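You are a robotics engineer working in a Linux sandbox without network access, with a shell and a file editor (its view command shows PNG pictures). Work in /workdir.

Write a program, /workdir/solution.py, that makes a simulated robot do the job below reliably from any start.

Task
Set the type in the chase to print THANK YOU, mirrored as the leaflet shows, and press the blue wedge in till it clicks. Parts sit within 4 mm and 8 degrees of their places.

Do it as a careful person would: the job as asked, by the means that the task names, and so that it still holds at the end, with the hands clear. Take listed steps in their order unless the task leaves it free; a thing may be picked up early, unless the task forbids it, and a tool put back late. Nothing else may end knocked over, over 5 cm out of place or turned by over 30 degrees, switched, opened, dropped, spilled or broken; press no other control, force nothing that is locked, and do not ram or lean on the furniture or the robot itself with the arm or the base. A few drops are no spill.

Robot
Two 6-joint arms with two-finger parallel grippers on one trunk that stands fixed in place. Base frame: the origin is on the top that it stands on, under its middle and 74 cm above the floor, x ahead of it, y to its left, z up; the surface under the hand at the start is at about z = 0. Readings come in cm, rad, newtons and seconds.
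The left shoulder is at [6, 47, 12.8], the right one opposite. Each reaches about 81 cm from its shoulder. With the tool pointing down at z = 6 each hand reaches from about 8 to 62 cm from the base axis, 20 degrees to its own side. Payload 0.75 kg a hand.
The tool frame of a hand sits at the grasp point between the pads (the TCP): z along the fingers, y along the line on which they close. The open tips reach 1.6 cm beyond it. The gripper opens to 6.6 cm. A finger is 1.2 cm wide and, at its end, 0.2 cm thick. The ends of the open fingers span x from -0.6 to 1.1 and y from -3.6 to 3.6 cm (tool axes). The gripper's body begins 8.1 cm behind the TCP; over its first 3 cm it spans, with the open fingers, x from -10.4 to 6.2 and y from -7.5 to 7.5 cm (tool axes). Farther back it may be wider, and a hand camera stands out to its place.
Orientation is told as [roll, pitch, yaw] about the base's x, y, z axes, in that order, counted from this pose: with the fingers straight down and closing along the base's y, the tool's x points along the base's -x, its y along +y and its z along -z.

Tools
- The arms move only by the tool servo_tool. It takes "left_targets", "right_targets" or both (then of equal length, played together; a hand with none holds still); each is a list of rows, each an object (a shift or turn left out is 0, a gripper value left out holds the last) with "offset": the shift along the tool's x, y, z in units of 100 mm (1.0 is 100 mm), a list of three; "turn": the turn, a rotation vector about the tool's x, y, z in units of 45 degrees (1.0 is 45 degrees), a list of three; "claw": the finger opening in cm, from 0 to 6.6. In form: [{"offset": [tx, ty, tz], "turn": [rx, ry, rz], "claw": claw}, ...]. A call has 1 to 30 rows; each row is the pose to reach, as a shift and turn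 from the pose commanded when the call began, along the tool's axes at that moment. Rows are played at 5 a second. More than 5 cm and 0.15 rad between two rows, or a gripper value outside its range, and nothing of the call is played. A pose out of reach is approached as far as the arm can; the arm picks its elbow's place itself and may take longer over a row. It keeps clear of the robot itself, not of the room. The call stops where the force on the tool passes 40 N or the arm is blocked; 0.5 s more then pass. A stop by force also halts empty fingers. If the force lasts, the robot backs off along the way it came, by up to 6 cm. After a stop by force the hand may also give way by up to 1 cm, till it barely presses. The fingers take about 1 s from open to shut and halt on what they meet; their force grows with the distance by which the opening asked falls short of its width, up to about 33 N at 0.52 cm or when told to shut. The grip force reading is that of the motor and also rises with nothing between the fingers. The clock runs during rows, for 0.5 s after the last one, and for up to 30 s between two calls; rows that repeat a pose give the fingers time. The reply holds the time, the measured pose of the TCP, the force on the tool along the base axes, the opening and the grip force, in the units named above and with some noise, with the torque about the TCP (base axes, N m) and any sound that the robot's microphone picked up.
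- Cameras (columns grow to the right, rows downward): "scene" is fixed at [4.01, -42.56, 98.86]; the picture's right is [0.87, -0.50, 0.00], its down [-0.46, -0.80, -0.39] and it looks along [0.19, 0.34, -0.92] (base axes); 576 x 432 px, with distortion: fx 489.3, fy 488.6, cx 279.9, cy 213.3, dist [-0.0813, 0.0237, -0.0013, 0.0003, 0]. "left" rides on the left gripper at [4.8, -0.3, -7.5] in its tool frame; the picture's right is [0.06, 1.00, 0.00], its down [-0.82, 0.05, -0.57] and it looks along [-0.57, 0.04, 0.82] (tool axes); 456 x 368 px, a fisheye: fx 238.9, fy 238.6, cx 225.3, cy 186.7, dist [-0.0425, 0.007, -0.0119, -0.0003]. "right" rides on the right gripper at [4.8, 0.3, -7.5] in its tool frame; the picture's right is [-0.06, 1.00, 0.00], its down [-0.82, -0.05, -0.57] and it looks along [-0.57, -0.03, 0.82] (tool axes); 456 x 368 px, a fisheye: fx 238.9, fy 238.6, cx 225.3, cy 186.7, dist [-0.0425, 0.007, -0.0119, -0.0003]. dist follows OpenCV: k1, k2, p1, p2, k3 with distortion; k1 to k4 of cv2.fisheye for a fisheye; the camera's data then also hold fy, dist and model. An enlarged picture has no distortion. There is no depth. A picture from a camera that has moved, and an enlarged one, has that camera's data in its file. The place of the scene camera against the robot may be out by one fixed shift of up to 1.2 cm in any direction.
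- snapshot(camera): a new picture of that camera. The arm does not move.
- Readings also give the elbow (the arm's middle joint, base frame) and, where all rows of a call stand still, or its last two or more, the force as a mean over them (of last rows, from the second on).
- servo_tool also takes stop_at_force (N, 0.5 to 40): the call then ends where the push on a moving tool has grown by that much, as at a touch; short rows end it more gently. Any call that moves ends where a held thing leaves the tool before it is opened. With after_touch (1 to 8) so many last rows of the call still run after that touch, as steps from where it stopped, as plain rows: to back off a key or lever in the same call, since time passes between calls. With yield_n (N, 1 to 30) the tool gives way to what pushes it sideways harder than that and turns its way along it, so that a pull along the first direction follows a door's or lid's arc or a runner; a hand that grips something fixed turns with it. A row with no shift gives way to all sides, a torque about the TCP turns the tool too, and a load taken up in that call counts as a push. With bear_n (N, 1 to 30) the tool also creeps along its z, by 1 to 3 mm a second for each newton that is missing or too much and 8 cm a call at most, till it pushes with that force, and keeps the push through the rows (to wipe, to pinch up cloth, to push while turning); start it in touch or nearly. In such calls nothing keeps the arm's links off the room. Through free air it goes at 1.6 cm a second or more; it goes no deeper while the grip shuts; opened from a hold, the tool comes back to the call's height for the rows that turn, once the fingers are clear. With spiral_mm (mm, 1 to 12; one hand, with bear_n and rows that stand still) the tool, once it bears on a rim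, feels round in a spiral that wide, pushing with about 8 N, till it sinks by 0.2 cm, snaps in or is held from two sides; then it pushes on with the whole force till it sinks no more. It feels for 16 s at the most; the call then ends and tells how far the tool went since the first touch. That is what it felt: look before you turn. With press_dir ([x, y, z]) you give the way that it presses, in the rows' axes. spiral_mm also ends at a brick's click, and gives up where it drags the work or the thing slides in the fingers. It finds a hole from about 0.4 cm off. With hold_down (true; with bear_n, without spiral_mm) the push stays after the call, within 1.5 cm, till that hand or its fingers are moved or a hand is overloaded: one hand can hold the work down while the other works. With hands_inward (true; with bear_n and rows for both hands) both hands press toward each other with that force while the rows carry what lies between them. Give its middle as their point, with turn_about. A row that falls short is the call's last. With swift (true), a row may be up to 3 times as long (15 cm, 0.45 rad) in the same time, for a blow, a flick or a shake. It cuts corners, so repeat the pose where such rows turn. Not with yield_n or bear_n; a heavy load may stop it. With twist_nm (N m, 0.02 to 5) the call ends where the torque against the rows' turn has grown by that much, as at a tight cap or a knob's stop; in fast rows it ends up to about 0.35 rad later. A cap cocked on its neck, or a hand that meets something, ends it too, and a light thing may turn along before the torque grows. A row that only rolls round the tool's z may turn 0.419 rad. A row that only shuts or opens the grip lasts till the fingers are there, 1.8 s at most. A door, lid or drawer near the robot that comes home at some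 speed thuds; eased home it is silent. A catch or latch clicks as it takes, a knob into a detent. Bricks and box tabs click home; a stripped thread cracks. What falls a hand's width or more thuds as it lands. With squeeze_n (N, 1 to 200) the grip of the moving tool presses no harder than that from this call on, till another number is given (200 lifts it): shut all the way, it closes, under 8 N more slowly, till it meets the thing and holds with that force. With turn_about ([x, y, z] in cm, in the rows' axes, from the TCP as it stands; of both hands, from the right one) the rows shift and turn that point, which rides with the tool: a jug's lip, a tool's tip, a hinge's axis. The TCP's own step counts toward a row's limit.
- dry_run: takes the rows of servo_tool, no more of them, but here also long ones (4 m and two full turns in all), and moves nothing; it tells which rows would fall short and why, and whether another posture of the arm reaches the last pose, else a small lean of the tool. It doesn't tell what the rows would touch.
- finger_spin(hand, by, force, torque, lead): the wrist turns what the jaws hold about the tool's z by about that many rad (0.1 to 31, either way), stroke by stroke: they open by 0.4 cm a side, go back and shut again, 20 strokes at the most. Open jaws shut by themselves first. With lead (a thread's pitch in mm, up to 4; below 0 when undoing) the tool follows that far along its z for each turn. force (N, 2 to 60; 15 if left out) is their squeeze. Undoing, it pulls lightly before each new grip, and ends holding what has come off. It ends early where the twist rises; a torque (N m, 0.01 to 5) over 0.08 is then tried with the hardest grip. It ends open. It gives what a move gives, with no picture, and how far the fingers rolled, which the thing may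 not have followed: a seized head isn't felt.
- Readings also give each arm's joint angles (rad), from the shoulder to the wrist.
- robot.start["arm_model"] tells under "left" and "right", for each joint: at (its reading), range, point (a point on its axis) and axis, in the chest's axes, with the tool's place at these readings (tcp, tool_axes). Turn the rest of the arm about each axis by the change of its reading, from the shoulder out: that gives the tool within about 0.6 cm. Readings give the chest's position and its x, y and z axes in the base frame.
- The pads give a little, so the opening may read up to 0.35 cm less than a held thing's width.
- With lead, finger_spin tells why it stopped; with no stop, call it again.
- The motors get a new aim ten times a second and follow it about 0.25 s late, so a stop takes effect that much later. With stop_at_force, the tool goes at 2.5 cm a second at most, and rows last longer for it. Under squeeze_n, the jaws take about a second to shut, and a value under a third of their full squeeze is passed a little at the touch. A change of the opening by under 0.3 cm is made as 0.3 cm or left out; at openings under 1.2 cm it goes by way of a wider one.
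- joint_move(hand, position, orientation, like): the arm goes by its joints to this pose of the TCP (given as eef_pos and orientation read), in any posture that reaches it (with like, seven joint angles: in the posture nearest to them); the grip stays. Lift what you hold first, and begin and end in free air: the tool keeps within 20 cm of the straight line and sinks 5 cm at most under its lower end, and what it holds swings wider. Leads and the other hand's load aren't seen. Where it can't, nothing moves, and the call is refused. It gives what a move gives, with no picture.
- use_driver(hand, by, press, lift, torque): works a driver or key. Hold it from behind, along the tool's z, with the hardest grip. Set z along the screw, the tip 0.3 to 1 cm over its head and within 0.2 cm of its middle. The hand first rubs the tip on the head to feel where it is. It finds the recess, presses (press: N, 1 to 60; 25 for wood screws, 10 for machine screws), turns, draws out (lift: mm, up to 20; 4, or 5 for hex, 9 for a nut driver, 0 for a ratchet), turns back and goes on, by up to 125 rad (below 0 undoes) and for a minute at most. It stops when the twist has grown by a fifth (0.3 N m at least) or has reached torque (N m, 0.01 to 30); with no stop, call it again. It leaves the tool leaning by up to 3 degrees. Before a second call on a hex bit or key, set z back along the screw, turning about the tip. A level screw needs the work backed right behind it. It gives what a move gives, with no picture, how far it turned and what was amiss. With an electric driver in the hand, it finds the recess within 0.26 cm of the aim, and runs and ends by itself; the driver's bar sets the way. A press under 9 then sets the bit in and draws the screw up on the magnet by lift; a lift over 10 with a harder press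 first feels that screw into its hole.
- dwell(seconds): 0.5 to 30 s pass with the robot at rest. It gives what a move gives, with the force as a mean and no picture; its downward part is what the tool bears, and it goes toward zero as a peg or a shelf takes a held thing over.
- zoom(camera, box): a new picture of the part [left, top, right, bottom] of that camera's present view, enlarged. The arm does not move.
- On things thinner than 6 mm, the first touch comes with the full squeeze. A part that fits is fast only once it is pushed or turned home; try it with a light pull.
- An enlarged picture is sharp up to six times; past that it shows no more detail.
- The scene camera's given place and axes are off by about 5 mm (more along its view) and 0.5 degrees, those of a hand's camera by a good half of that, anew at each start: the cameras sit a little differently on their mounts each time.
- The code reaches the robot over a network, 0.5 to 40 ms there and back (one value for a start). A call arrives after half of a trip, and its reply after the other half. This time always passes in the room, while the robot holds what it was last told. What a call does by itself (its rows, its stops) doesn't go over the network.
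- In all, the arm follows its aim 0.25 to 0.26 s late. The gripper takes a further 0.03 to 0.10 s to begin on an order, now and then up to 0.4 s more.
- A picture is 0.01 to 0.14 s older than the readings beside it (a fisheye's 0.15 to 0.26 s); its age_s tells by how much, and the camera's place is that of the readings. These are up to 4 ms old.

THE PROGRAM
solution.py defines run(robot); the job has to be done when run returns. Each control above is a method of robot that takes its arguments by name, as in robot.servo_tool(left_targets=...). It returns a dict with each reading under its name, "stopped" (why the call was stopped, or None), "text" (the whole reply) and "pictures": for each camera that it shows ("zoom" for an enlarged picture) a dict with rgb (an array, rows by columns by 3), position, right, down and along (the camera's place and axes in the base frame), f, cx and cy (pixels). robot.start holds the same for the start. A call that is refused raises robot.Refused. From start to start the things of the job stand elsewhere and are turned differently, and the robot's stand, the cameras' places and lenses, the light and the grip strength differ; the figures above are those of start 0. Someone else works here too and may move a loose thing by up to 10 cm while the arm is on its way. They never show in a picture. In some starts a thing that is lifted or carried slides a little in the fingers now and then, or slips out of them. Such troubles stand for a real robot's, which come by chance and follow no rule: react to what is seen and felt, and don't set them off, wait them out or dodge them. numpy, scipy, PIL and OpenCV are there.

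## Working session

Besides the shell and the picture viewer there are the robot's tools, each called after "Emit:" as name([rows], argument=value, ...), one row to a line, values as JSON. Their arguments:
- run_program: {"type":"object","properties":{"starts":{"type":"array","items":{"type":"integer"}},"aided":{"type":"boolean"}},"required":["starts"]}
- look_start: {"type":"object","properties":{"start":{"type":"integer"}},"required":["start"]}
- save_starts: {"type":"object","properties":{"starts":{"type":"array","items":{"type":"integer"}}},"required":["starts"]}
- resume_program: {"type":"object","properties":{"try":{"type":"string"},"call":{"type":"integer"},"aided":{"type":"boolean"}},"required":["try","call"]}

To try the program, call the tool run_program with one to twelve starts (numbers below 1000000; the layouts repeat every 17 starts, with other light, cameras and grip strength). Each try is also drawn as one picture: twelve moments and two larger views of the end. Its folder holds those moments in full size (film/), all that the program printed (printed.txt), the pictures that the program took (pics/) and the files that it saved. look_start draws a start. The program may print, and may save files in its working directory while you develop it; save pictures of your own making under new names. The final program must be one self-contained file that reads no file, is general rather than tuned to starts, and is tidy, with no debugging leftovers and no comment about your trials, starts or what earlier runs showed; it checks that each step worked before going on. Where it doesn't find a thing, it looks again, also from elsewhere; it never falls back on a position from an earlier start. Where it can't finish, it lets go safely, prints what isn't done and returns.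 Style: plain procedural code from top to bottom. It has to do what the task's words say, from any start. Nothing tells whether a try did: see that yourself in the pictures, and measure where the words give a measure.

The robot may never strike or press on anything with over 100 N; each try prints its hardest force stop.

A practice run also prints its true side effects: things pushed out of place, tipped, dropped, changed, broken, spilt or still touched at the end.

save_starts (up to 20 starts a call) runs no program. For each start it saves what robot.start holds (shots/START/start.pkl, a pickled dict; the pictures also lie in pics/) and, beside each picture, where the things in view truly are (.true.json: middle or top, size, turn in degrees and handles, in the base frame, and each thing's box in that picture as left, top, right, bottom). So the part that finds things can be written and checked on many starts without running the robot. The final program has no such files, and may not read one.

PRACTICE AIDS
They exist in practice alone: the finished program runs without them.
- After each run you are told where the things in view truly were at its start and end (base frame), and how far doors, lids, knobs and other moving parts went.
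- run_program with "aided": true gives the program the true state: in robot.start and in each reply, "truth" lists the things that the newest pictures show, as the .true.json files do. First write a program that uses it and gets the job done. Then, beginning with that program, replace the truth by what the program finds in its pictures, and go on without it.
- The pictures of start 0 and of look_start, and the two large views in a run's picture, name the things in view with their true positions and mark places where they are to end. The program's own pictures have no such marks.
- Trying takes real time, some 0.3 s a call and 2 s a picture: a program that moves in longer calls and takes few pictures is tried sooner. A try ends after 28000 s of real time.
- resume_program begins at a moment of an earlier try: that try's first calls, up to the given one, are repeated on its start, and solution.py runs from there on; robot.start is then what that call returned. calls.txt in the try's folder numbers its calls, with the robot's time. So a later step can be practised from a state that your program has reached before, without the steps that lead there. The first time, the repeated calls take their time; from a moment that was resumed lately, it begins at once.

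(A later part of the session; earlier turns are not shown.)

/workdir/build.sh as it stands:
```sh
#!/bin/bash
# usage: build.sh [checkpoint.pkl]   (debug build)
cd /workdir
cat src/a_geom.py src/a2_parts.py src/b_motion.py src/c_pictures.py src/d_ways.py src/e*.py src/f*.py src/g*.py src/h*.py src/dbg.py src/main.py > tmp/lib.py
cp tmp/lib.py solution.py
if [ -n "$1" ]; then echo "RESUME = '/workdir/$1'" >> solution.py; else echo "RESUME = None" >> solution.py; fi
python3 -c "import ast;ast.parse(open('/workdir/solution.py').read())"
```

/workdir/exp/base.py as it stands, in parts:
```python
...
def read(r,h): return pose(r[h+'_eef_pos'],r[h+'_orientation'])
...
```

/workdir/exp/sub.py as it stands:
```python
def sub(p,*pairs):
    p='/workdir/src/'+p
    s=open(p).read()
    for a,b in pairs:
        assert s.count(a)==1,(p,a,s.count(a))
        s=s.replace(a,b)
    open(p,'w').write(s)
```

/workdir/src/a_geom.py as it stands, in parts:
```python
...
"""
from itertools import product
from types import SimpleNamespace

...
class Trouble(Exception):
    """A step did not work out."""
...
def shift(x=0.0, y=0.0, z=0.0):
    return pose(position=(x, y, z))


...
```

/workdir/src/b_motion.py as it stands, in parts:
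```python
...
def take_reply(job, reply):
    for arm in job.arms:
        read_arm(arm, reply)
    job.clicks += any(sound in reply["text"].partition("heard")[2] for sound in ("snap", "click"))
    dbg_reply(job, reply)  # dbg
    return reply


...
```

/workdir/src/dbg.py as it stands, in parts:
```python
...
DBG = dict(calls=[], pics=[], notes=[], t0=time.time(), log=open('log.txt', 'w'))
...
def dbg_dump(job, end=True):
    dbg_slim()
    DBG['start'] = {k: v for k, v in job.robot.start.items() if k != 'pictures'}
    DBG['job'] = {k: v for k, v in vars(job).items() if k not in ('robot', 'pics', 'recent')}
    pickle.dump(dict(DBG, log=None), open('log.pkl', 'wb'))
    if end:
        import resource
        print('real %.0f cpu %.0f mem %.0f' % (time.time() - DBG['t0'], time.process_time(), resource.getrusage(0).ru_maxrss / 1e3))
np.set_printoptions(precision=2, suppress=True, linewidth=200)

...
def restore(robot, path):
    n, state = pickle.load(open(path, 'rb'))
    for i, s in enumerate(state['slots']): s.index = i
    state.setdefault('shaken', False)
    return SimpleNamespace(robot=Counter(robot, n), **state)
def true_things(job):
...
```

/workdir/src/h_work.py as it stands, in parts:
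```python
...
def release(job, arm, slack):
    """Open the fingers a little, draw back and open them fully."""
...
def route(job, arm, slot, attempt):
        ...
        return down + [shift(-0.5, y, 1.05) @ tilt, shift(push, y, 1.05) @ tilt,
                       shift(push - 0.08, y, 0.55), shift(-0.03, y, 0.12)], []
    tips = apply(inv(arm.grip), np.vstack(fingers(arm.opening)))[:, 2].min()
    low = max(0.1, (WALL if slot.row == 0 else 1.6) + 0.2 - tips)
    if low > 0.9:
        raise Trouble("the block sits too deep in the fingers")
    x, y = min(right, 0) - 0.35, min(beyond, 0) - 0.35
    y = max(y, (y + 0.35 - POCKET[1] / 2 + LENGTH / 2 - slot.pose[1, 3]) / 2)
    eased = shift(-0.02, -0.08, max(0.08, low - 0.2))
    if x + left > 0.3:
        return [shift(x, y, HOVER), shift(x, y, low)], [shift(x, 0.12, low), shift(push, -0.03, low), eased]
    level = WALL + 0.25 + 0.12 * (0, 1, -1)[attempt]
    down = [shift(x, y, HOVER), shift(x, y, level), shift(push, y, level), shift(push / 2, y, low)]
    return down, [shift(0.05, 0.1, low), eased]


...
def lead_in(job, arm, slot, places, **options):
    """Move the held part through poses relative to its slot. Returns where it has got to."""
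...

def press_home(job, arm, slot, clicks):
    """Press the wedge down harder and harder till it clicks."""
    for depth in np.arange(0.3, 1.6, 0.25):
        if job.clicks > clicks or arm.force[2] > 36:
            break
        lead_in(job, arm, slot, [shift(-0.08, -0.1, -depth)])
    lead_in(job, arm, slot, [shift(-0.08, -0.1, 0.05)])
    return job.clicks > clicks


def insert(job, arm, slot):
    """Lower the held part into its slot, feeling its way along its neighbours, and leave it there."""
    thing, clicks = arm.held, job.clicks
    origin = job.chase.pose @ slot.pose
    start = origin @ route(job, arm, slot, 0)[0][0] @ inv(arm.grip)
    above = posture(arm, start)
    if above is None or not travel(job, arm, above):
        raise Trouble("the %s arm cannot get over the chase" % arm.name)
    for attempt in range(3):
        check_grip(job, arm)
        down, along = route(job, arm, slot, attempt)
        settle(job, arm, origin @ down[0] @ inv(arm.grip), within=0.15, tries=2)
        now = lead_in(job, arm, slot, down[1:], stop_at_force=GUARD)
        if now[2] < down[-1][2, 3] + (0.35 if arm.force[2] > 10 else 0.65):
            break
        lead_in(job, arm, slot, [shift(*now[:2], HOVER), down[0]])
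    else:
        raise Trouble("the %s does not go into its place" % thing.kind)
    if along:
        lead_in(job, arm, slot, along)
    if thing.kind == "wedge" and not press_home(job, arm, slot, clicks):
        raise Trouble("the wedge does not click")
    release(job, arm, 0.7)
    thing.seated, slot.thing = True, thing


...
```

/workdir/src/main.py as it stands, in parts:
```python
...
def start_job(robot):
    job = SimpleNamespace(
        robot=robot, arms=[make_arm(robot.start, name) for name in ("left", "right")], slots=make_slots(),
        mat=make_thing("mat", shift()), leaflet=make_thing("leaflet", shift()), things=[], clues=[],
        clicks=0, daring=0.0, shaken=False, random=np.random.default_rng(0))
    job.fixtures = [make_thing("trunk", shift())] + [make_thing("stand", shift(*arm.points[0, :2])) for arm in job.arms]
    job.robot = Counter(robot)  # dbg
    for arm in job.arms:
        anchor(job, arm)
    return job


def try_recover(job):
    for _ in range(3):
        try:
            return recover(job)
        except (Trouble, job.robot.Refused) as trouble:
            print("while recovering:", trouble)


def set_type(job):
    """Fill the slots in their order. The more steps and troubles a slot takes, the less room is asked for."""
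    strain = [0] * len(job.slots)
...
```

Emit:
resume_program(try="019_start11", call=834, aided=true)

```text
start 11: the program ran to its end; ended at 2137 s after 385 calls; force stops 0; side effects: none; picture: runs/021_start11/film.png
truly, at the start (base frame, cm): letter t type block middle [20.4, 21.0, 2.0], turned 154.0 degrees; letter h type block middle [32.2, -27.2, 2.0], turned -61.0 degrees; letter a type block middle [20.5, -19.3, 2.0], turned 3.0 degrees; letter n type block middle [17.6, -5.3, 1.7], turned -89.0 degrees; letter k type block middle [29.2, -33.7, 2.0], turned -25.0 degrees; heart type block middle [18.8, -30.4, 2.0], turned 17.0 degrees; letter y type block middle [18.7, 28.5, 2.0], turned -30.0 degrees; letter o type block middle [36.0, 16.9, 2.0], turned -5.0 degrees; letter u type block middle [35.1, 28.1, 2.0], turned 1.0 degrees; heart type block middle [25.8, 26.0, 2.0], turned -137.0 degrees; walnut spacing bar middle [36.5, -23.0, 1.6], turned -88.0 degrees; blue locking wedge middle [42.5, -5.9, 1.6], turned 116.0 degrees; letter e type block middle [23.0, -28.9, 2.0], turned 1.0 degrees; letter l type block middle [29.2, -16.5, 2.0], turned -176.0 degrees; letter v type block middle [23.0, 10.5, 2.0], turned -86.0 degrees
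truly, at the end (base frame, cm): letter t type block middle [33.2, -7.8, 2.3], turned -90.0 degrees; letter h type block middle [33.2, -5.6, 2.3], turned -90.0 degrees; letter a type block middle [33.2, -3.1, 2.3], turned -90.0 degrees; letter n type block middle [33.2, -0.7, 2.3], turned 90.0 degrees; letter k type block middle [33.2, 1.8, 2.3], turned -90.0 degrees; heart type block middle [28.6, 1.8, 2.3], turned -90.0 degrees; letter y type block middle [28.6, -5.2, 2.3], turned -90.0 degrees; letter o type block middle [28.6, -2.8, 2.3], turned 90.0 degrees; letter u type block middle [28.6, -0.6, 2.3], turned -90.0 degrees; heart type block middle [28.6, -7.7, 2.3], turned -90.0 degrees; walnut spacing bar middle [30.9, -2.9, 1.9], turned 90.0 degrees; blue locking wedge middle [26.2, -3.0, 2.7], turned 90.0 degrees; letter e type block middle [23.0, -28.9, 2.0], turned 1.0 degrees; letter l type block middle [29.2, -16.5, 2.0], turned -176.0 degrees
setting the heart: no way to move the O
setting the heart: no way to move the O
THANK YOU is set and the wedge has clicked in
real 639 cpu 61 mem 118
```

```bash
cd /workdir; grep -v "est \|inspected" runs/021_start11/log.txt | sed -e 's/T(.*bar(/... bar(/' | cut -c1-330
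```

```text
[1481|c0|p0] CHECKPOINT 6_0 call 834
[1498|c5|p5] pick wedge right tilt 0 w4.4 e0.59 p0.67 i0.00 [ 0.08 -0.04 -0.01]
[1505|c8|p5]   reply: ['heard: pop']
[1505|c8|p5]    closed 4.28 miss [ 0.07 -0.24  0.12 -0.19 -0.06  0.11]
[1519|c12|p5] put wedge at [ 40.48 -30.7 ] tilt 0, left 0
[1527|c16|p5] CHECKPOINT 6_1 call 861
[1541|c20|p9] TROUBLE no way to move the O
[1541|c20|p9] CHECKPOINT 6_3 call 873
[1556|c24|p13] TROUBLE no way to move the O
[1556|c24|p13] CHECKPOINT 6_5 call 885
[1586|c31|p18] pick O right tilt 0 w3.0 e0.66 p0.99 i0.93 [-0.13  0.02  0.01]
[1592|c34|p18]    closed 2.89 miss [ 0.21 -0.24  0.02 -0.09 -0.07  0.09]
[1598|c36|p18] put O at [ 41.48 -21.7 ] tilt 0, left 0
[1606|c40|p18] CHECKPOINT 6_6 call 912
[1624|c45|p23] pick U right tilt 0 w3.0 e0.72 p1.00 i0.87 [-0.   -0.06 -0.  ]
[1630|c48|p23]    closed 2.89 miss [ 0.03  0.19 -0.18  0.08  0.07 -0.04]
[1638|c51|p23] put U at [ 31.48 -22.7 ] tilt 0, left 0
[1646|c55|p23] CHECKPOINT 6_7 call 938
[1666|c60|p28] pick Y right tilt 0 w3.0 e0.82 p1.00 i0.95 [ 0.02 -0.03  0.01]
[1672|c63|p28]    closed 2.89 miss [ 0.02  0.34  0.12  0.04  0.1  -0.04]
[1680|c66|p28] put Y at [ 43.48 -13.7 ] tilt 0, left 0
[1688|c70|p28] CHECKPOINT 6_8 call 964
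[1710|c76|p33] pick heart right tilt 32 w2.5 e0.67 p0.80 i0.68 [-0.04 -0.04 -0.  ]
[1716|c79|p33]    closed 2.34 miss [-0.07 -0.22 -0.24  0.02 -0.    0.02]
[1730|c83|p33] put heart at [ 22.48 -14.7 ] tilt 46, left 13
[1738|c87|p33] CHECKPOINT 6_9 call 992
[1761|c93|p38] pick heart right tilt 0 w2.5 e0.81 p0.99 i0.97 [-0.05 -0.05  0.03]
[1767|c96|p38]    closed 2.34 miss [ 0.06 -0.13  0.06 -0.04  0.    0.01]
[1776|c99|p38] put heart at [ 24.48 -21.7 ] tilt 0, left 0
[1784|c103|p38] CHECKPOINT 6_10 call 1019
[1799|c107|p42] review chase e0.69 [ 0.1   0.01  0.06 -0.  ]
[1799|c107|p42]     ... bar(-0.06 -0.35 0 e75 p90 i0 +2 r0.1)
[1799|c107|p42] CHECKPOINT 6_11 call 1031
[1815|c111|p45] pick heart right tilt 0 w3.0 e0.82 p0.99 i0.95 [ 0.06 -0.    0.02]
[1821|c114|p45]    closed 2.89 miss [ 0.22  0.31  0.1   0.08 -0.01 -0.04]
[1830|c117|p46]    in hand kept 1.18/1.21 e0.70 p0.96 i0.88 [ 0.3   0.25 -0.21 -0.    0.06  0.18]
[1835|c119|p46]    led to [-0.35 -0.7   0.29] now [-0.29 -0.64  0.28] [ 0.1  -0.03 -0.43] F [1.  1.4 4.4]
[1838|c120|p46]    led to [-0.02 -0.08  0.09] now [-0.22 -0.09  0.13] [ 0.15  0.39 -0.23] F [-3.5 -6.2  2.2]
[1853|c126|p48] review chase e0.72 [ 0.14  0.02 -0.09 -0.  ]
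[1853|c126|p48]     ... bar(-0.03 -0.06 -0 e72 p92 i0 +5 r0.1) heart(-0.38 -0.09 -0 e74 p99 i97 +0 r0.0)
[1853|c126|p48] CHECKPOINT 7_0 call 1062
[1871|c130|p51] pick Y right tilt 0 w3.0 e0.83 p0.99 i0.96 [-0.04  0.06  0.01]
[1877|c133|p51]    closed 2.89 miss [-0.25 -0.18 -0.19 -0.02  0.01 -0.06]
[1885|c136|p52]    in hand kept 1.22/1.24 e0.69 p1.00 i0.91 [-0.1   0.05  0.18  0.01  0.04 -0.09]
[1890|c138|p52]    led to [-0.74 -0.44  0.58] now [-0.73 -0.55  0.59] [-0.13 -0.02  0.08] F [-1.2 -1.4  2.5]
[1894|c139|p52]    led to [-0.02 -0.08  0.38] now [-0.22 -0.01  0.45] [ 0.33  0.29 -0.24] F [ -6.8 -12.   -0.3]
[1904|c144|p54] review chase e0.70 [0.05 0.05 0.04 0.  ]
[1904|c144|p54]     ... bar(-0.03 -0.07 -0 e76 p91 i0 +3 r0.0) heart(-0.04 -0.10 0 e79 p98 i97 +1 r0.1) Y(-0.25 -0.10 -1 e75 p95 i96 +1 r0.0)
[1904|c144|p54] CHECKPOINT 8_0 call 1092
[1920|c147|p57] pick O right tilt 0 w3.0 e0.79 p0.99 i0.91 [-0.04  0.01  0.03]
[1926|c150|p57]    closed 2.89 miss [-0.09 -0.12 -0.13 -0.05  0.06 -0.08]
[1932|c152|p58]    in hand kept 1.06/1.07 e0.68 p0.89 i0.80 [ 0.17  0.29 -0.1  -0.02  0.04 -0.04]
[1938|c154|p58]    led to [-0.63 -0.43  0.54] now [-0.56 -0.38  0.47] [ 0.05 -0.01 -0.35] F [ 0.2 -2.   2.7]
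[1941|c155|p58]    led to [-0.02 -0.08  0.34] now [-0.17 -0.13  0.54] [0.03 0.25 0.19] F [ -5.3 -11.8   0.3]
[1955|c161|p60] review chase e0.73 [-0.09 -0.04  0.02  0.  ]
[1955|c161|p60]     ... bar(-0.01 -0.06 -0 e71 p92 i0 +5 r0.1) heart(-0.01 -0.07 0 e73 p99 i97 +3 r0.1) Y(-0.08 -0.09 -0 e75 p97 i93 +4 r0.1) O(-0.19 -0.10 0 e74 p93 i92 +1 r0.1)
[1955|c161|p60] CHECKPOINT 9_0 call 1121
[1972|c165|p63] pick U right tilt 0 w3.0 e0.80 p0.98 i0.89 [ 0.06  0.   -0.  ]
[1978|c168|p63]    closed 2.89 miss [-0.01  0.03 -0.07  0.09  0.02 -0.11]
[1987|c171|p64]    in hand kept 1.17/1.16 e0.69 p0.90 i0.89 [ 0.09  0.7  -0.02 -0.09  0.03 -0.  ]
[1992|c173|p64]    led to [-0.55 -0.4   0.54] now [-0.52 -0.35  0.43] [-0.09 -0.19 -0.03] F [1.  2.  3.6]
[1995|c174|p64]    led to [-0.02 -0.08  0.34] now [-0.21 -0.1   0.37] [-0.02  0.16 -0.08] F [ -6.5 -14.    0.7]
[2010|c180|p66] review chase e0.72 [ 0.12 -0.01 -0.03 -0.  ]
[2010|c180|p66]     ... bar(-0.02 -0.06 -0 e72 p92 i0 +3 r0.0) heart(-0.00 -0.09 -0 e69 p99 i97 +1 r0.1) Y(0.03 -0.10 0 e65 p96 i94 +1 r0.1) O(-0.05 -0.14 -1 e70 p93 i91 +1 r0.0) U(-0.19 -0.05 1 e75 p90 i93 +2 r-0.0)
[2010|c180|p66] CHECKPOINT 10_0 call 1152
[2027|c184|p69] pick heart right tilt 0 w3.0 e0.82 p0.99 i0.95 [-0.01 -0.04  0.02]
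[2033|c187|p69]    closed 2.89 miss [-0.12 -0.21 -0.33  0.06 -0.02  0.02]
[2040|c189|p70]    in hand SLID 1.25/1.30 e0.73 p0.98 i0.96 [ 0.01  1.79  0.22  0.04  0.04 -0.17]
[2048|c191|p70]    led to [ 0.1  -0.4   0.59] now [ 0.   -0.51  0.5 ] [0.04 0.11 0.09] F [0.5 1.2 4.4]
[2050|c192|p70]    led to [-0.02 -0.08  0.39] now [-0.14 -0.    0.37] [ 0.27  0.1  -0.16] F [ 5.  10.4 12.1]
[2064|c197|p72] review chase e0.73 [-0.08  0.03  0.    0.  ]
[2064|c197|p72]     ... bar(-0.16 -0.21 -1 e75 p93 i0 +2 r0.1) heart(-0.01 -0.30 -1 e71 p99 i97 +2 r0.1) Y(0.03 -0.23 -1 e67 p98 i95 +2 r0.1) O(-0.03 -0.17 -1 e68 p94 i92 +-1 r0.0) U(-0.00 -0.13 -1 e75 p94 i94 +3 r0.2) heart(-0.11 -0.15 0 e68 p71 i96 +0 r0.0)
[2064|c197|p72] CHECKPOINT 11_0 call 1181
[2082|c201|p75] pick wedge right tilt 0 w4.4 e0.69 p0.88 i0.00 [-0.02  0.01  0.01]
[2088|c204|p75]    closed 4.28 miss [ 0.   -0.16 -0.03  0.04  0.03 -0.04]
[2097|c207|p77]    in hand kept 1.10/1.10 e0.66 p0.86 i0.00 [-0.07 -1.51 -0.29 -0.02  0.04 -0.13]
[2108|c210|p77]    led to [-0.03 -0.17  0.12] now [-0.17 -0.13  0.29] [-0.03  0.2   0.07] F [ -7.5 -15.3   0.5]
[2109|c211|p77]    led to [-0.08 -0.1  -0.3 ] now [-0.16 -0.19  0.13] [0.26 0.18 0.16] F [ 2.4  5.8 14.3]
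[2111|c212|p77]    led to [-0.08 -0.1  -0.55] now [-0.17 -0.19  0.12] [0.1  0.25 0.27] F [ 0.3  1.5 14.5]
[2113|c213|p77]    led to [-0.08 -0.1  -0.8 ] now [-0.17 -0.17  0.13] [0.12 0.47 0.09] F [-3.5 -5.6 15.3]
[2115|c214|p77]   reply: ['heard: snap']
[2115|c214|p77]    led to [-0.08 -0.1  -1.05] now [-0.16 -0.19  0.02] [ 0.19  0.69 -0.11] F [-4.7 -7.1 16.1]
[2117|c215|p77]    led to [-0.08 -0.1   0.05] now [-0.14 -0.2   0.02] [-0.17 -0.08 -0.05] F [ -8.5 -14.6  -3.6]
[2129|c220|p79] review chase e0.74 [0.02 0.02 0.02 0.  ]
[2129|c220|p79]     ... bar(-0.17 -0.07 -0 e68 p90 i0 +7 r0.4) heart(-0.01 -0.12 0 e69 p99 i97 +7 r0.1) Y(0.02 -0.10 0 e65 p97 i94 +4 r0.1) O(-0.05 -0.10 -0 e68 p95 i90 +0 r0.0) U(-0.01 -0.10 -0 e74 p96 i92 +4 r0.1) heart(-0.11 -0.10 -0 e68 p80 i96 +2 r0.1) wedge(-0.09 -0.19 -0 e58 p73 i0 +2 r0.1)
```

```bash
cd /workdir; grep -h -o "heard: [a-z ,]*" runs/01[6-9]*/log.txt runs/02*/log.txt | sort | uniq -c; for d in runs/01[6-9]*; do grep -A2 "heard: snap" $d/log.txt | tail -2 | grep "led to" | sed -e 's/.*led to//' | cut -c1-110; done
```

```text
      1 heard: pop
     16 heard: snap
 [-0.08 -0.1  -0.8 ] now [-0.16 -0.02  0.1 ] [0.63 0.66 0.44] F [-2.3 -4.6 26.7]
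 [-0.08 -0.1   0.05] now [-0.14 -0.02  0.13] [0.12 0.24 0.52] F [-6.  -9.1 -1.3]
 [-0.08 -0.1  -0.8 ] now [-0.19 -0.07  0.09] [ 0.22  0.66 -0.17] F [-4.5 -3.9 21.3]
 [-0.08 -0.1   0.05] now [-0.18 -0.08  0.1 ] [ 0.01  0.15 -0.25] F [-6.6 -9.7 -0.4]
 [-0.08 -0.1  -0.55] now [-0.07 -0.12  0.04] [ 0.69  0.36 -0.23] F [-1.3 -1.6 22.1]
 [-0.08 -0.1   0.05] now [-0.06 -0.14  0.06] [-0.04 -0.13 -0.15] F [ -8.1 -12.   -2.2]
 [-0.08 -0.1  -1.55] now [ 0.33 -0.16 -0.01] [ 0.27 -1.4   0.22] F [-3.6  9.9 15.2]
 [-0.08 -0.1   0.05] now [ 0.02 -0.12  0.02] [ 0.29 -0.19 -0.49] F [-3.4 11.3 -7.9]
 [-0.08 -0.1  -1.05] now [-0.1  -0.22  0.08] [0.29 0.53 0.18] F [-2.3 -2.9 24.2]
 [-0.08 -0.1   0.05] now [-0.08 -0.24  0.08] [-0.13  0.2   0.08] F [ -8.4 -13.7  -1.7]
 [-0.08 -0.1  -0.8 ] now [-0.02 -0.21  0.01] [-0.02  0.47  0.13] F [-2.5 -1.6 21.9]
 [-0.08 -0.1   0.05] now [-0.02 -0.22  0.02] [-0.3   0.    0.08] F [ -8.5 -12.7  -1.5]
 [-0.08 -0.1  -1.05] now [-0.07 -0.23 -0.  ] [ 0.06  0.46 -0.03] F [-1.8 -1.8 24.4]
 [-0.08 -0.1   0.05] now [-0.07 -0.25 -0.01] [-0.27  0.04 -0.  ] F [ -9.2 -12.4  -1.6]
 [-0.08 -0.1  -1.05] now [-0.01 -0.21 -0.02] [0.19 0.36 0.13] F [-1.2 -1.7 24.6]
 [-0.08 -0.1   0.05] now [-0.01 -0.23 -0.01] [-0.23  0.09  0.09] F [ -9.  -14.2  -1. ]
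 [-0.08 -0.1  -0.8 ] now [-0.03 -0.06 -0.05] [ 0.52  0.58 -0.58] F [-3.2 -5.2 25.2]
 [-0.08 -0.1   0.05] now [-0.04 -0.1  -0.02] [ 0.04  0.16 -0.49] F [-2.5 -8.7 -6.5]
 [-0.08 -0.1  -1.05] now [-0.1  -0.05 -0.  ] [0.52 0.56 0.08] F [-1.1 -5.1 18.6]
 [-0.08 -0.1   0.05] now [-0.1  -0.06  0.01] [0.12 0.28 0.12] F [ -4.5 -12.7  -2. ]
 [-0.08 -0.1  -1.3 ] now [-0.05 -0.06  0.1 ] [ 0.44  0.74 -0.88] F [-1.2 -3.4 23.5]
 [-0.08 -0.1   0.05] now [-0.04 -0.07  0.1 ] [ 0.11 -0.03 -0.78] F [ -5.2 -14.   -2.2]
 [-0.08 -0.1  -0.8 ] now [-0.13  0.03  0.14] [ 0.6   0.6  -0.07] F [-3.1 -4.4 24.1]
 [-0.08 -0.1   0.05] now [-0.12  0.03  0.13] [ 0.38  0.25 -0.1 ] F [-4.5 -8.4 -1.5]
 [-0.08 -0.1  -0.8 ] now [-0.03 -0.02 -0.09] [ 0.5   0.26 -0.03] F [-2.7 -4.9 24.6]
 [-0.08 -0.1   0.05] now [-0.   -0.03 -0.07] [ 0.18 -0.35  0.02] F [-3.7 -9.5 -4.1]
 [-0.08 -0.1  -1.05] now [ 0.11 -0.2  -0.02] [-0.01 -0.84  0.  ] F [-2.5  6.8 15.8]
 [-0.08 -0.1   0.05] now [ 0.1  -0.2  -0.01] [-0.11 -0.37  0.  ] F [-3.8 14.7 -2.5]
 [-0.08 -0.1  -0.8 ] now [-0.07 -0.01 -0.03] [ 0.56  0.38 -0.14] F [-3.1 -7.2 21.3]
 [-0.08 -0.1   0.05] now [-0.03 -0.04 -0.02] [ 0.23 -0.05 -0.29] F [-4.5 -8.7 -3.6]
```

```bash
cd /workdir; python3 - <<'E'
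exec(open('exp/sub.py').read())
sub('b_motion.py',
('''    job.clicks += any(sound in reply["text"].partition("heard")[2] for sound in ("snap", "click"))
''','''    for sound in re.findall("snap|click|pop", reply["text"].partition("heard")[2]):
        job.locked = sound != "pop"
'''))
sub('a_geom.py',("from itertools import product\n","import re\nfrom itertools import product\n"))
sub('h_work.py',
('''def press_home(job, arm, slot, clicks):
    """Press the wedge down harder and harder till it clicks."""
    for depth in np.arange(0.3, 1.6, 0.25):
        if job.clicks > clicks or arm.force[2] > 36:
            break
        lead_in(job, arm, slot, [shift(-0.08, -0.1, -depth)])
    lead_in(job, arm, slot, [shift(-0.08, -0.1, 0.05)])
    return job.clicks > clicks
''','''def press_home(job, arm, slot):
    """Press the wedge down harder and harder till it clicks, and ease off."""
    for depth in np.arange(0.3, 2.4, 0.25):
        if job.locked or arm.force[2] > 34 or arm.adrift:
            break
        lead_in(job, arm, slot, [shift(-0.08, -0.12, -depth)])
    lead_in(job, arm, slot, [shift(-0.08, -0.12, -0.08)])
'''),
("    thing, clicks = arm.held, job.clicks\n","    thing, job.locked = arm.held, False\n"),
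('''    if along:
        lead_in(job, arm, slot, along)
    if thing.kind == "wedge" and not press_home(job, arm, slot, clicks):
        raise Trouble("the wedge does not click")
    release(job, arm, 0.7)
''','''    for place in along:
        lead_in(job, arm, slot, [place])
    if thing.kind == "wedge":
        press_home(job, arm, slot)
    release(job, arm, 0.7)
    if thing.kind == "wedge" and not job.locked:
        raise Trouble("the wedge has not clicked in")
'''),
("eased = shift(-0.02, -0.08, max(0.08, low - 0.2))","eased = shift(0.08, -0.06, max(0.08, low - 0.15))"))
sub('main.py',("clicks=0,","locked=False,"))
sub('dbg.py',("    state.setdefault('shaken', False)\n","    state.setdefault('shaken', False); state.setdefault('locked', False)\n"))
s=open('src/main.py').read()
s=s.replace('''        except (Trouble, job.robot.Refused) as trouble:
            print("setting the %s: %s" % (slot.kind, trouble))
''','''        except Exception as trouble:
            print("setting the %s: %s" % (slot.kind, trouble))
            dbg_crash(job, trouble)  # dbg
''').replace('''    except (Trouble, job.robot.Refused) as trouble:
        print("stopping:", trouble)
        try_recover(job)
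    except Exception:  # dbg
        import traceback; traceback.print_exc(file=DBG['log']); print('CRASH')  # dbg
''','''    except Exception as trouble:
        print("stopping:", trouble)
        dbg_crash(job, trouble)  # dbg
        try_recover(job)
''').replace('''        except (Trouble, job.robot.Refused) as trouble:
            print("while recovering:", trouble)
''','''        except Exception as trouble:
            print("while recovering:", trouble)
            dbg_crash(job, trouble)  # dbg
''').replace("except (Trouble, job.robot.Refused) as trouble:","except Exception as trouble:")
open('src/main.py','w').write(s)
open('src/dbg.py','a').write('''def dbg_crash(job, trouble):
    if not isinstance(trouble, Trouble):
        import traceback; traceback.print_exc(file=DBG['log']); print('CRASH', type(trouble))
''')
E
./build.sh; grep -n "clicks" solution.py; grep -n "adrift" src/*.py | cut -c1-140
```

```text
1745:    """Press the wedge down harder and harder till it clicks, and ease off."""
src/b_motion.py:19:        aim=None, adrift=True, held=None, parked=False, calibrated=False, cast=np.zeros(2))
src/b_motion.py:143:    arm.aim, arm.adrift = aim, False
src/b_motion.py:172:            arm.aim, arm.adrift = arm.q.copy(), True
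src/b_motion.py:179:    if arm.adrift and tool_pose(arm)[2, 3] > 6.5:
src/b_motion.py:195:    DBG['notes'].append(dict(arm=arm.name, before=before, aim=arm.aim, goal=here, q=arm.q, way=way, done=done, learn=lea
src/h_work.py:213:        if job.locked or arm.force[2] > 34 or arm.adrift:
```

```bash
cd /workdir; sed -i 's/ or arm.force\[2\] > 34 or arm.adrift:/ or arm.force[2] > 34:/' src/h_work.py; ./build.sh; cat > exp/sum.sh <<'E'
#!/bin/bash
for d in "$@"; do echo "== $d $(tail -1 $d/log.txt | cut -d'|' -f1)"; grep -h "TROUBLE\|LOST\|reply\|Error\|no view\|searched" $d/log.txt | grep -v "heard: snap" | cut -c1-170; grep -o "^\[[^]]*\]\|[A-Za-z]*([^)]*) UNSEATED" $d/log.txt | grep -B1 UNSEATED; done
E
chmod +x exp/sum.sh; python3 -m pyflakes solution.py 2>&1 | head
```

```text
python3.13: No module named pyflakes
```

Emit:
run_program(starts=[14,15,16,28,34,35,36], aided=true)

```text
start 14: the program ran to its end; ended at 1102 s after 619 calls; force stops 0; side effects: none; picture: runs/022_start14/film.png
truly, at the start (base frame, cm): letter t type block middle [35.9, 26.9, 2.0], turned -38.0 degrees; letter h type block middle [33.3, -32.3, 1.5], turned 175.0 degrees; letter a type block middle [14.2, 6.0, 2.0], turned -141.0 degrees; letter n type block middle [31.0, 13.1, 2.0], turned -115.0 degrees; letter k type block middle [25.2, -24.1, 2.0], turned 2.0 degrees; heart type block middle [14.7, -7.4, 2.0], turned 94.0 degrees; letter y type block middle [20.0, 26.7, 2.0], turned -122.0 degrees; letter o type block middle [19.7, 33.0, 2.0], turned 139.0 degrees; letter u type block middle [12.4, -3.2, 1.2], turned 2.0 degrees; heart type block middle [30.7, 35.6, 1.5], turned -6.0 degrees; walnut spacing bar middle [31.5, -18.0, 1.6], turned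 -88.0 degrees; blue locking wedge middle [37.7, -11.4, 1.6], turned 69.0 degrees; letter e type block middle [18.0, -23.9, 2.0], turned 1.0 degrees; letter v type block middle [18.0, 15.5, 2.0], turned -86.0 degrees; letter l type block middle [24.2, -11.5, 2.0], turned -176.0 degrees
truly, at the end (base frame, cm): letter t type block middle [28.3, -3.0, 2.3], turned -90.0 degrees; letter h type block middle [28.2, -0.8, 2.3], turned 90.0 degrees; letter a type block middle [28.2, 1.6, 2.3], turned -90.0 degrees; letter n type block middle [28.2, 4.1, 2.3], turned -90.0 degrees; letter k type block middle [28.2, 6.5, 2.3], turned -90.0 degrees; heart type block middle [23.6, 6.5, 2.3], turned -90.0 degrees; letter y type block middle [23.6, -0.4, 2.3], turned -90.0 degrees; letter o type block middle [23.6, 2.0, 2.3], turned -90.0 degrees; letter u type block middle [23.6, 4.2, 2.3], turned -90.0 degrees; heart type block middle [23.6, -2.9, 2.3], turned -90.0 degrees; walnut spacing bar middle [25.9, 1.9, 1.9], turned 90.0 degrees; blue locking wedge middle [21.2, 1.9, 2.7], turned -90.0 degrees; letter e type block middle [18.0, -23.9, 2.0], turned 1.0 degrees
THANK YOU is set and the wedge has clicked in
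real 1078 cpu 106 mem 267

start 15: the program ran to its end; ended at 1315 s after 756 calls; force stops 0; side effects: none; picture: runs/022_start15/film.png
truly, at the start (base frame, cm): letter t type block middle [17.5, 1.4, 1.7], turned -71.0 degrees; letter h type block middle [42.2, -31.8, 2.0], turned 81.0 degrees; letter a type block middle [36.3, -39.1, 2.0], turned 128.0 degrees; letter n type block middle [16.8, 12.0, 1.5], turned 25.0 degrees; letter k type block middle [30.2, -33.5, 2.0], turned -30.0 degrees; heart type block middle [37.6, -34.0, 2.0], turned -169.0 degrees; letter y type block middle [19.9, -9.6, 2.0], turned -176.0 degrees; letter o type block middle [38.6, 15.7, 2.0], turned -136.0 degrees; letter u type block middle [32.9, 8.0, 2.0], turned -34.0 degrees; heart type block middle [18.9, -4.4, 2.0], turned -57.0 degrees; walnut spacing bar middle [44.0, -22.2, 1.6], turned -99.0 degrees; blue locking wedge middle [38.2, -14.2, 1.6], turned -88.0 degrees; letter v type block middle [23.0, 5.5, 2.0], turned -86.0 degrees; letter l type block middle [29.2, -21.5, 2.0], turned -176.0 degrees; steel chase middle [29.3, -8.0, 1.6], turned -90.0 degrees; type project board middle [32.5, -8.0, 0.4], turned -90.0 degrees
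truly, at the end (base frame, cm): letter t type block middle [33.2, -13.0, 2.3], turned -90.0 degrees; letter h type block middle [33.2, -10.8, 2.3], turned 90.0 degrees; letter a type block middle [33.2, -8.3, 2.3], turned -90.0 degrees; letter n type block middle [33.2, -5.9, 2.3], turned 90.0 degrees; letter k type block middle [33.2, -3.5, 2.3], turned -90.0 degrees; heart type block middle [28.6, -12.9, 2.3], turned -90.0 degrees; letter y type block middle [28.6, -10.4, 2.3], turned -90.0 degrees; letter o type block middle [28.6, -8.0, 2.3], turned 90.0 degrees; letter u type block middle [28.6, -5.8, 2.3], turned -90.0 degrees; heart type block middle [28.6, -3.5, 2.3], turned -90.0 degrees; walnut spacing bar middle [30.9, -8.2, 1.9], turned 90.0 degrees; blue locking wedge middle [26.2, -8.1, 2.7], turned 90.0 degrees; letter e type block middle [23.0, -33.9, 2.0], turned 1.0 degrees; letter l type block middle [29.2, -21.5, 2.0], turned -176.0 degrees
setting the T: the part is not in the fingers
setting the wedge: the part is not in the fingers
THANK YOU is set and the wedge has clicked in
real 1257 cpu 127 mem 268

start 16: the program ran to its end; ended at 1252 s after 691 calls; force stops 0; side effects: none; picture: runs/022_start16/film.png
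truly, at the start (base frame, cm): letter t type block middle [28.1, 7.8, 2.0], turned 120.0 degrees; letter h type block middle [19.8, -7.3, 2.0], turned -162.0 degrees; letter a type block middle [18.9, -26.2, 2.0], turned 170.0 degrees; letter n type block middle [16.1, -14.3, 1.2], turned -111.0 degrees; letter k type block middle [17.5, -32.4, 1.7], turned 113.0 degrees; heart type block middle [37.9, -38.3, 2.0], turned 118.0 degrees; letter y type block middle [19.5, 18.1, 2.0], turned 35.0 degrees; letter o type block middle [34.1, 23.4, 2.0], turned 75.0 degrees; letter u type block middle [35.6, 9.6, 2.0], turned 95.0 degrees; heart type block middle [41.7, 15.5, 2.0], turned -107.0 degrees; walnut spacing bar middle [42.8, -28.5, 1.6], turned -96.0 degrees; blue locking wedge middle [42.0, -15.1, 1.6], turned 93.0 degrees; steel chase middle [29.3, -8.0, 1.6], turned -90.0 degrees; type project board middle [32.5, -8.0, 0.4], turned -90.0 degrees; letter l type block middle [29.2, -21.5, 2.0], turned -176.0 degrees; letter v type block middle [23.0, 5.5, 2.0], turned -86.0 degrees
truly, at the end (base frame, cm): letter t type block middle [33.3, -12.9, 2.3], turned -90.0 degrees; letter h type block middle [33.3, -10.6, 2.3], turned -90.0 degrees; letter a type block middle [33.3, -8.1, 2.3], turned -90.0 degrees; letter n type block middle [33.3, -5.6, 2.3], turned -90.0 degrees; letter k type block middle [33.3, -3.2, 2.3], turned -90.0 degrees; heart type block middle [28.7, -12.7, 2.3], turned -90.0 degrees; letter y type block middle [28.7, -10.3, 2.3], turned -90.0 degrees; letter o type block middle [28.7, -7.9, 2.3], turned 90.0 degrees; letter u type block middle [28.7, -5.7, 2.3], turned -90.0 degrees; heart type block middle [28.7, -3.4, 2.3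], turned -90.0 degrees; walnut spacing bar middle [31.0, -8.0, 1.9], turned 90.0 degrees; blue locking wedge middle [26.3, -8.0, 2.7], turned -90.0 degrees; letter e type block middle [23.0, -33.9, 2.0], turned 1.0 degrees; letter l type block middle [29.2, -21.5, 2.0], turned -176.0 degrees
THANK YOU is set and the wedge has clicked in
real 1219 cpu 112 mem 268

start 28: the program ran to its end; ended at 1256 s after 701 calls; force stops 0; side effects: none; picture: runs/022_start28/film.png
truly, at the start (base frame, cm): letter t type block middle [20.4, 21.0, 2.0], turned 154.0 degrees; letter h type block middle [32.2, -27.2, 2.0], turned -61.0 degrees; letter a type block middle [20.5, -19.3, 2.0], turned 3.0 degrees; letter n type block middle [17.6, -5.3, 1.7], turned -89.0 degrees; letter k type block middle [29.2, -33.7, 2.0], turned -25.0 degrees; heart type block middle [18.8, -30.4, 2.0], turned 17.0 degrees; letter y type block middle [18.7, 28.5, 2.0], turned -30.0 degrees; letter o type block middle [36.0, 16.9, 2.0], turned -5.0 degrees; letter u type block middle [35.1, 28.1, 2.0], turned 1.0 degrees; heart type block middle [25.8, 26.0, 2.0], turned -137.0 degrees; walnut spacing bar middle [36.5, -23.0, 1.6], turned -88.0 degrees; blue locking wedge middle [42.5, -5.9, 1.6], turned 116.0 degrees; letter e type block middle [23.0, -28.9, 2.0], turned 1.0 degrees; letter l type block middle [29.2, -16.5, 2.0], turned -176.0 degrees; letter v type block middle [23.0, 10.5, 2.0], turned -86.0 degrees
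truly, at the end (base frame, cm): letter t type block middle [33.2, -8.0, 2.3], turned -90.0 degrees; letter h type block middle [33.2, -5.7, 2.3], turned -90.0 degrees; letter a type block middle [33.2, -3.3, 2.3], turned -90.0 degrees; letter n type block middle [33.2, -0.9, 2.3], turned 90.0 degrees; letter k type block middle [33.2, 1.5, 2.3], turned -90.0 degrees; heart type block middle [28.6, -7.8, 2.3], turned -90.0 degrees; letter y type block middle [28.6, -5.3, 2.3], turned -90.0 degrees; letter o type block middle [28.6, -3.0, 2.3], turned 90.0 degrees; letter u type block middle [28.6, -0.8, 2.3], turned -90.0 degrees; heart type block middle [28.6, 1.5, 2.3], turned -90.0 degrees; walnut spacing bar middle [30.9, -3.0, 1.9], turned 90.0 degrees; blue locking wedge middle [26.2, -3.1, 2.7], turned -90.0 degrees; letter e type block middle [23.0, -28.9, 2.0], turned 1.0 degrees; letter l type block middle [29.2, -16.5, 2.0], turned -176.0 degrees
THANK YOU is set and the wedge has clicked in
real 1175 cpu 107 mem 268

start 34: the program ran to its end; ended at 1198 s after 669 calls; force stops 0; side effects: none; picture: runs/022_start34/film.png
truly, at the start (base frame, cm): letter t type block middle [29.5, 12.3, 2.0], turned 175.0 degrees; letter h type block middle [30.7, -48.4, 2.0], turned -157.0 degrees; letter a type block middle [42.0, -49.3, 2.0], turned -153.0 degrees; letter n type block middle [34.2, 6.2, 2.0], turned -92.0 degrees; letter k type block middle [17.6, -10.9, 1.7], turned -68.0 degrees; heart type block middle [49.3, -43.0, 1.2], turned 112.0 degrees; letter y type block middle [17.7, 9.9, 1.7], turned -90.0 degrees; letter o type block middle [27.9, 6.1, 2.0], turned 138.0 degrees; letter u type block middle [41.8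, 5.9, 2.0], turned -4.0 degrees; heart type block middle [19.2, -21.7, 2.0], turned 90.0 degrees; walnut spacing bar middle [36.9, -36.5, 1.6], turned -107.0 degrees; blue locking wedge middle [42.3, -38.0, 2.4], turned -92.0 degrees; steel chase middle [29.3, -18.0, 1.6], turned -90.0 degrees; type project board middle [32.5, -18.0, 0.4], turned -90.0 degrees; letter v type block middle [23.0, -4.5, 2.0], turned -86.0 degrees; letter l type block middle [29.2, -31.5, 2.0], turned -176.0 degrees
truly, at the end (base frame, cm): letter t type block middle [34.6, -23.0, 2.3], turned -89.0 degrees; letter h type block middle [34.6, -20.8, 2.3], turned -89.0 degrees; letter a type block middle [34.6, -18.4, 2.3], turned -90.0 degrees; letter n type block middle [34.5, -15.9, 2.3], turned -90.0 degrees; letter k type block middle [34.5, -13.5, 2.3], turned -90.0 degrees; heart type block middle [29.9, -13.4, 2.3], turned -90.0 degrees; letter y type block middle [30.0, -20.5, 2.3], turned -89.0 degrees; letter o type block middle [29.9, -18.1, 2.3], turned -89.0 degrees; letter u type block middle [29.9, -15.8, 2.3], turned -90.0 degrees; heart type block middle [30.0, -22.9, 2.3], turned -90.0 degrees; walnut spacing bar middle [32.3, -18.2, 1.9], turned 90.0 degrees; blue locking wedge middle [27.5, -18.2, 2.7], turned 91.0 degrees; letter e type block middle [23.0, -43.9, 2.0], turned 1.0 degrees; letter l type block middle [29.2, -31.5, 2.0], turned -176.0 degrees; steel chase middle [30.7, -18.2, 1.6], turned -89.0 degrees; type project board middle [32.5, -18.0, 0.4], turned -90.0 degrees
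THANK YOU is set and the wedge has clicked in
real 1164 cpu 126 mem 268

start 35: the program ran to its end; ended at 1317 s after 733 calls; force stops 0; side effects: none; picture: runs/022_start35/film.png
truly, at the start (base frame, cm): letter t type block middle [17.7, 11.0, 1.7], turned 58.0 degrees; letter h type block middle [20.0, -43.5, 2.0], turned 1.0 degrees; letter a type block middle [36.0, -47.6, 1.3], turned -36.0 degrees; letter n type block middle [18.8, -6.3, 2.0], turned 144.0 degrees; letter k type block middle [24.0, -32.7, 2.0], turned 48.0 degrees; heart type block middle [44.4, -42.9, 2.0], turned 62.0 degrees; letter y type block middle [18.9, 4.8, 2.0], turned -171.0 degrees; letter o type block middle [35.1, 6.7, 2.0], turned 127.0 degrees; letter u type block middle [35.9, 13.5, 2.0], turned 52.0 degrees; heart type block middle [27.0, 16.0, 2.0], turned 2.0 degrees; walnut spacing bar middle [37.7, -31.6, 1.6], turned -97.0 degrees; blue locking wedge middle [46.8, -26.9, 1.6], turned 75.0 degrees; steel chase middle [29.3, -13.0, 1.6], turned -90.0 degrees; type project board middle [32.5, -13.0, 0.4], turned -90.0 degrees; letter v type block middle [23.0, 0.5, 2.0], turned -86.0 degrees; letter l type block middle [29.2, -26.5, 2.0], turned -176.0 degrees
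truly, at the end (base frame, cm): letter t type block middle [33.3, -17.9, 2.3], turned -90.0 degrees; letter h type block middle [33.3, -15.7, 2.3], turned -90.0 degrees; letter a type block middle [33.3, -13.2, 2.3], turned -90.0 degrees; letter n type block middle [33.3, -10.8, 2.3], turned -90.0 degrees; letter k type block middle [33.3, -8.3, 2.3], turned -90.0 degrees; heart type block middle [28.7, -17.8, 2.3], turned -90.0 degrees; letter y type block middle [28.7, -15.3, 2.3], turned -90.0 degrees; letter o type block middle [28.7, -12.9, 2.3], turned -90.0 degrees; letter u type block middle [28.7, -10.7, 2.3], turned -90.0 degrees; heart type block middle [28.7, -8.4, 2.3], turned -90.0 degrees; walnut spacing bar middle [31.0, -13.1, 1.9], turned 90.0 degrees; blue locking wedge middle [26.3, -13.0, 2.7], turned -90.0 degrees; letter e type block middle [23.0, -38.9, 2.0], turned 1.0 degrees; letter l type block middle [29.2, -26.5, 2.0], turned -176.0 degrees
setting the O: the part has been moved
setting the wedge: no way to move the wedge
THANK YOU is set and the wedge has clicked in
real 1287 cpu 131 mem 271

start 36: the program ran to its end; ended at 1096 s after 615 calls; force stops 0; side effects: none; picture: runs/022_start36/film.png
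truly, at the start (base frame, cm): letter t type block middle [28.6, 0.5, 2.0], turned -85.0 degrees; letter h type block middle [25.0, -48.3, 2.0], turned 2.0 degrees; letter a type block middle [17.3, -37.1, 1.7], turned 149.0 degrees; letter n type block middle [34.7, 0.1, 2.0], turned -144.0 degrees; letter k type block middle [21.8, -29.4, 2.0], turned 63.0 degrees; heart type block middle [34.9, -7.2, 2.0], turned -27.0 degrees; letter y type block middle [27.3, 12.5, 2.0], turned -49.0 degrees; letter o type block middle [21.6, 3.4, 2.0], turned 180.0 degrees; letter u type block middle [36.0, 11.7, 2.0], turned 50.0 degrees; heart type block middle [41.5, 4.4, 2.0], turned -118.0 degrees; walnut spacing bar middle [39.9, -19.6, 1.6], turned 82.0 degrees; blue locking wedge middle [42.3, -38.0, 2.4], turned -92.0 degrees; steel chase middle [29.3, -18.0, 1.6], turned -90.0 degrees; type project board middle [32.5, -18.0, 0.4], turned -90.0 degrees; letter v type block middle [23.0, -4.5, 2.0], turned -86.0 degrees; letter l type block middle [29.2, -31.5, 2.0], turned -176.0 degrees
truly, at the end (base frame, cm): letter t type block middle [33.2, -22.9, 2.3], turned -90.0 degrees; letter h type block middle [33.2, -20.7, 2.3], turned 90.0 degrees; letter a type block middle [33.2, -18.2, 2.3], turned -90.0 degrees; letter n type block middle [33.2, -15.8, 2.3], turned 90.0 degrees; letter k type block middle [33.2, -13.4, 2.3], turned -90.0 degrees; heart type block middle [28.6, -13.4, 2.3], turned -90.0 degrees; letter y type block middle [28.6, -20.3, 2.3], turned -90.0 degrees; letter o type block middle [28.6, -17.9, 2.3], turned -90.0 degrees; letter u type block middle [28.6, -15.7, 2.3], turned -90.0 degrees; heart type block middle [28.6, -22.8, 2.3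], turned -90.0 degrees; walnut spacing bar middle [30.9, -18.1, 1.9], turned -90.0 degrees; blue locking wedge middle [26.2, -18.0, 2.7], turned 90.0 degrees; letter e type block middle [23.0, -43.9, 2.0], turned 1.0 degrees; letter l type block middle [29.2, -31.5, 2.0], turned -176.0 degrees; steel chase middle [29.4, -18.0, 1.6], turned -90.0 degrees; type project board middle [32.5, -18.0, 0.4], turned -90.0 degrees
THANK YOU is set and the wedge has clicked in
real 1039 cpu 105 mem 268
```

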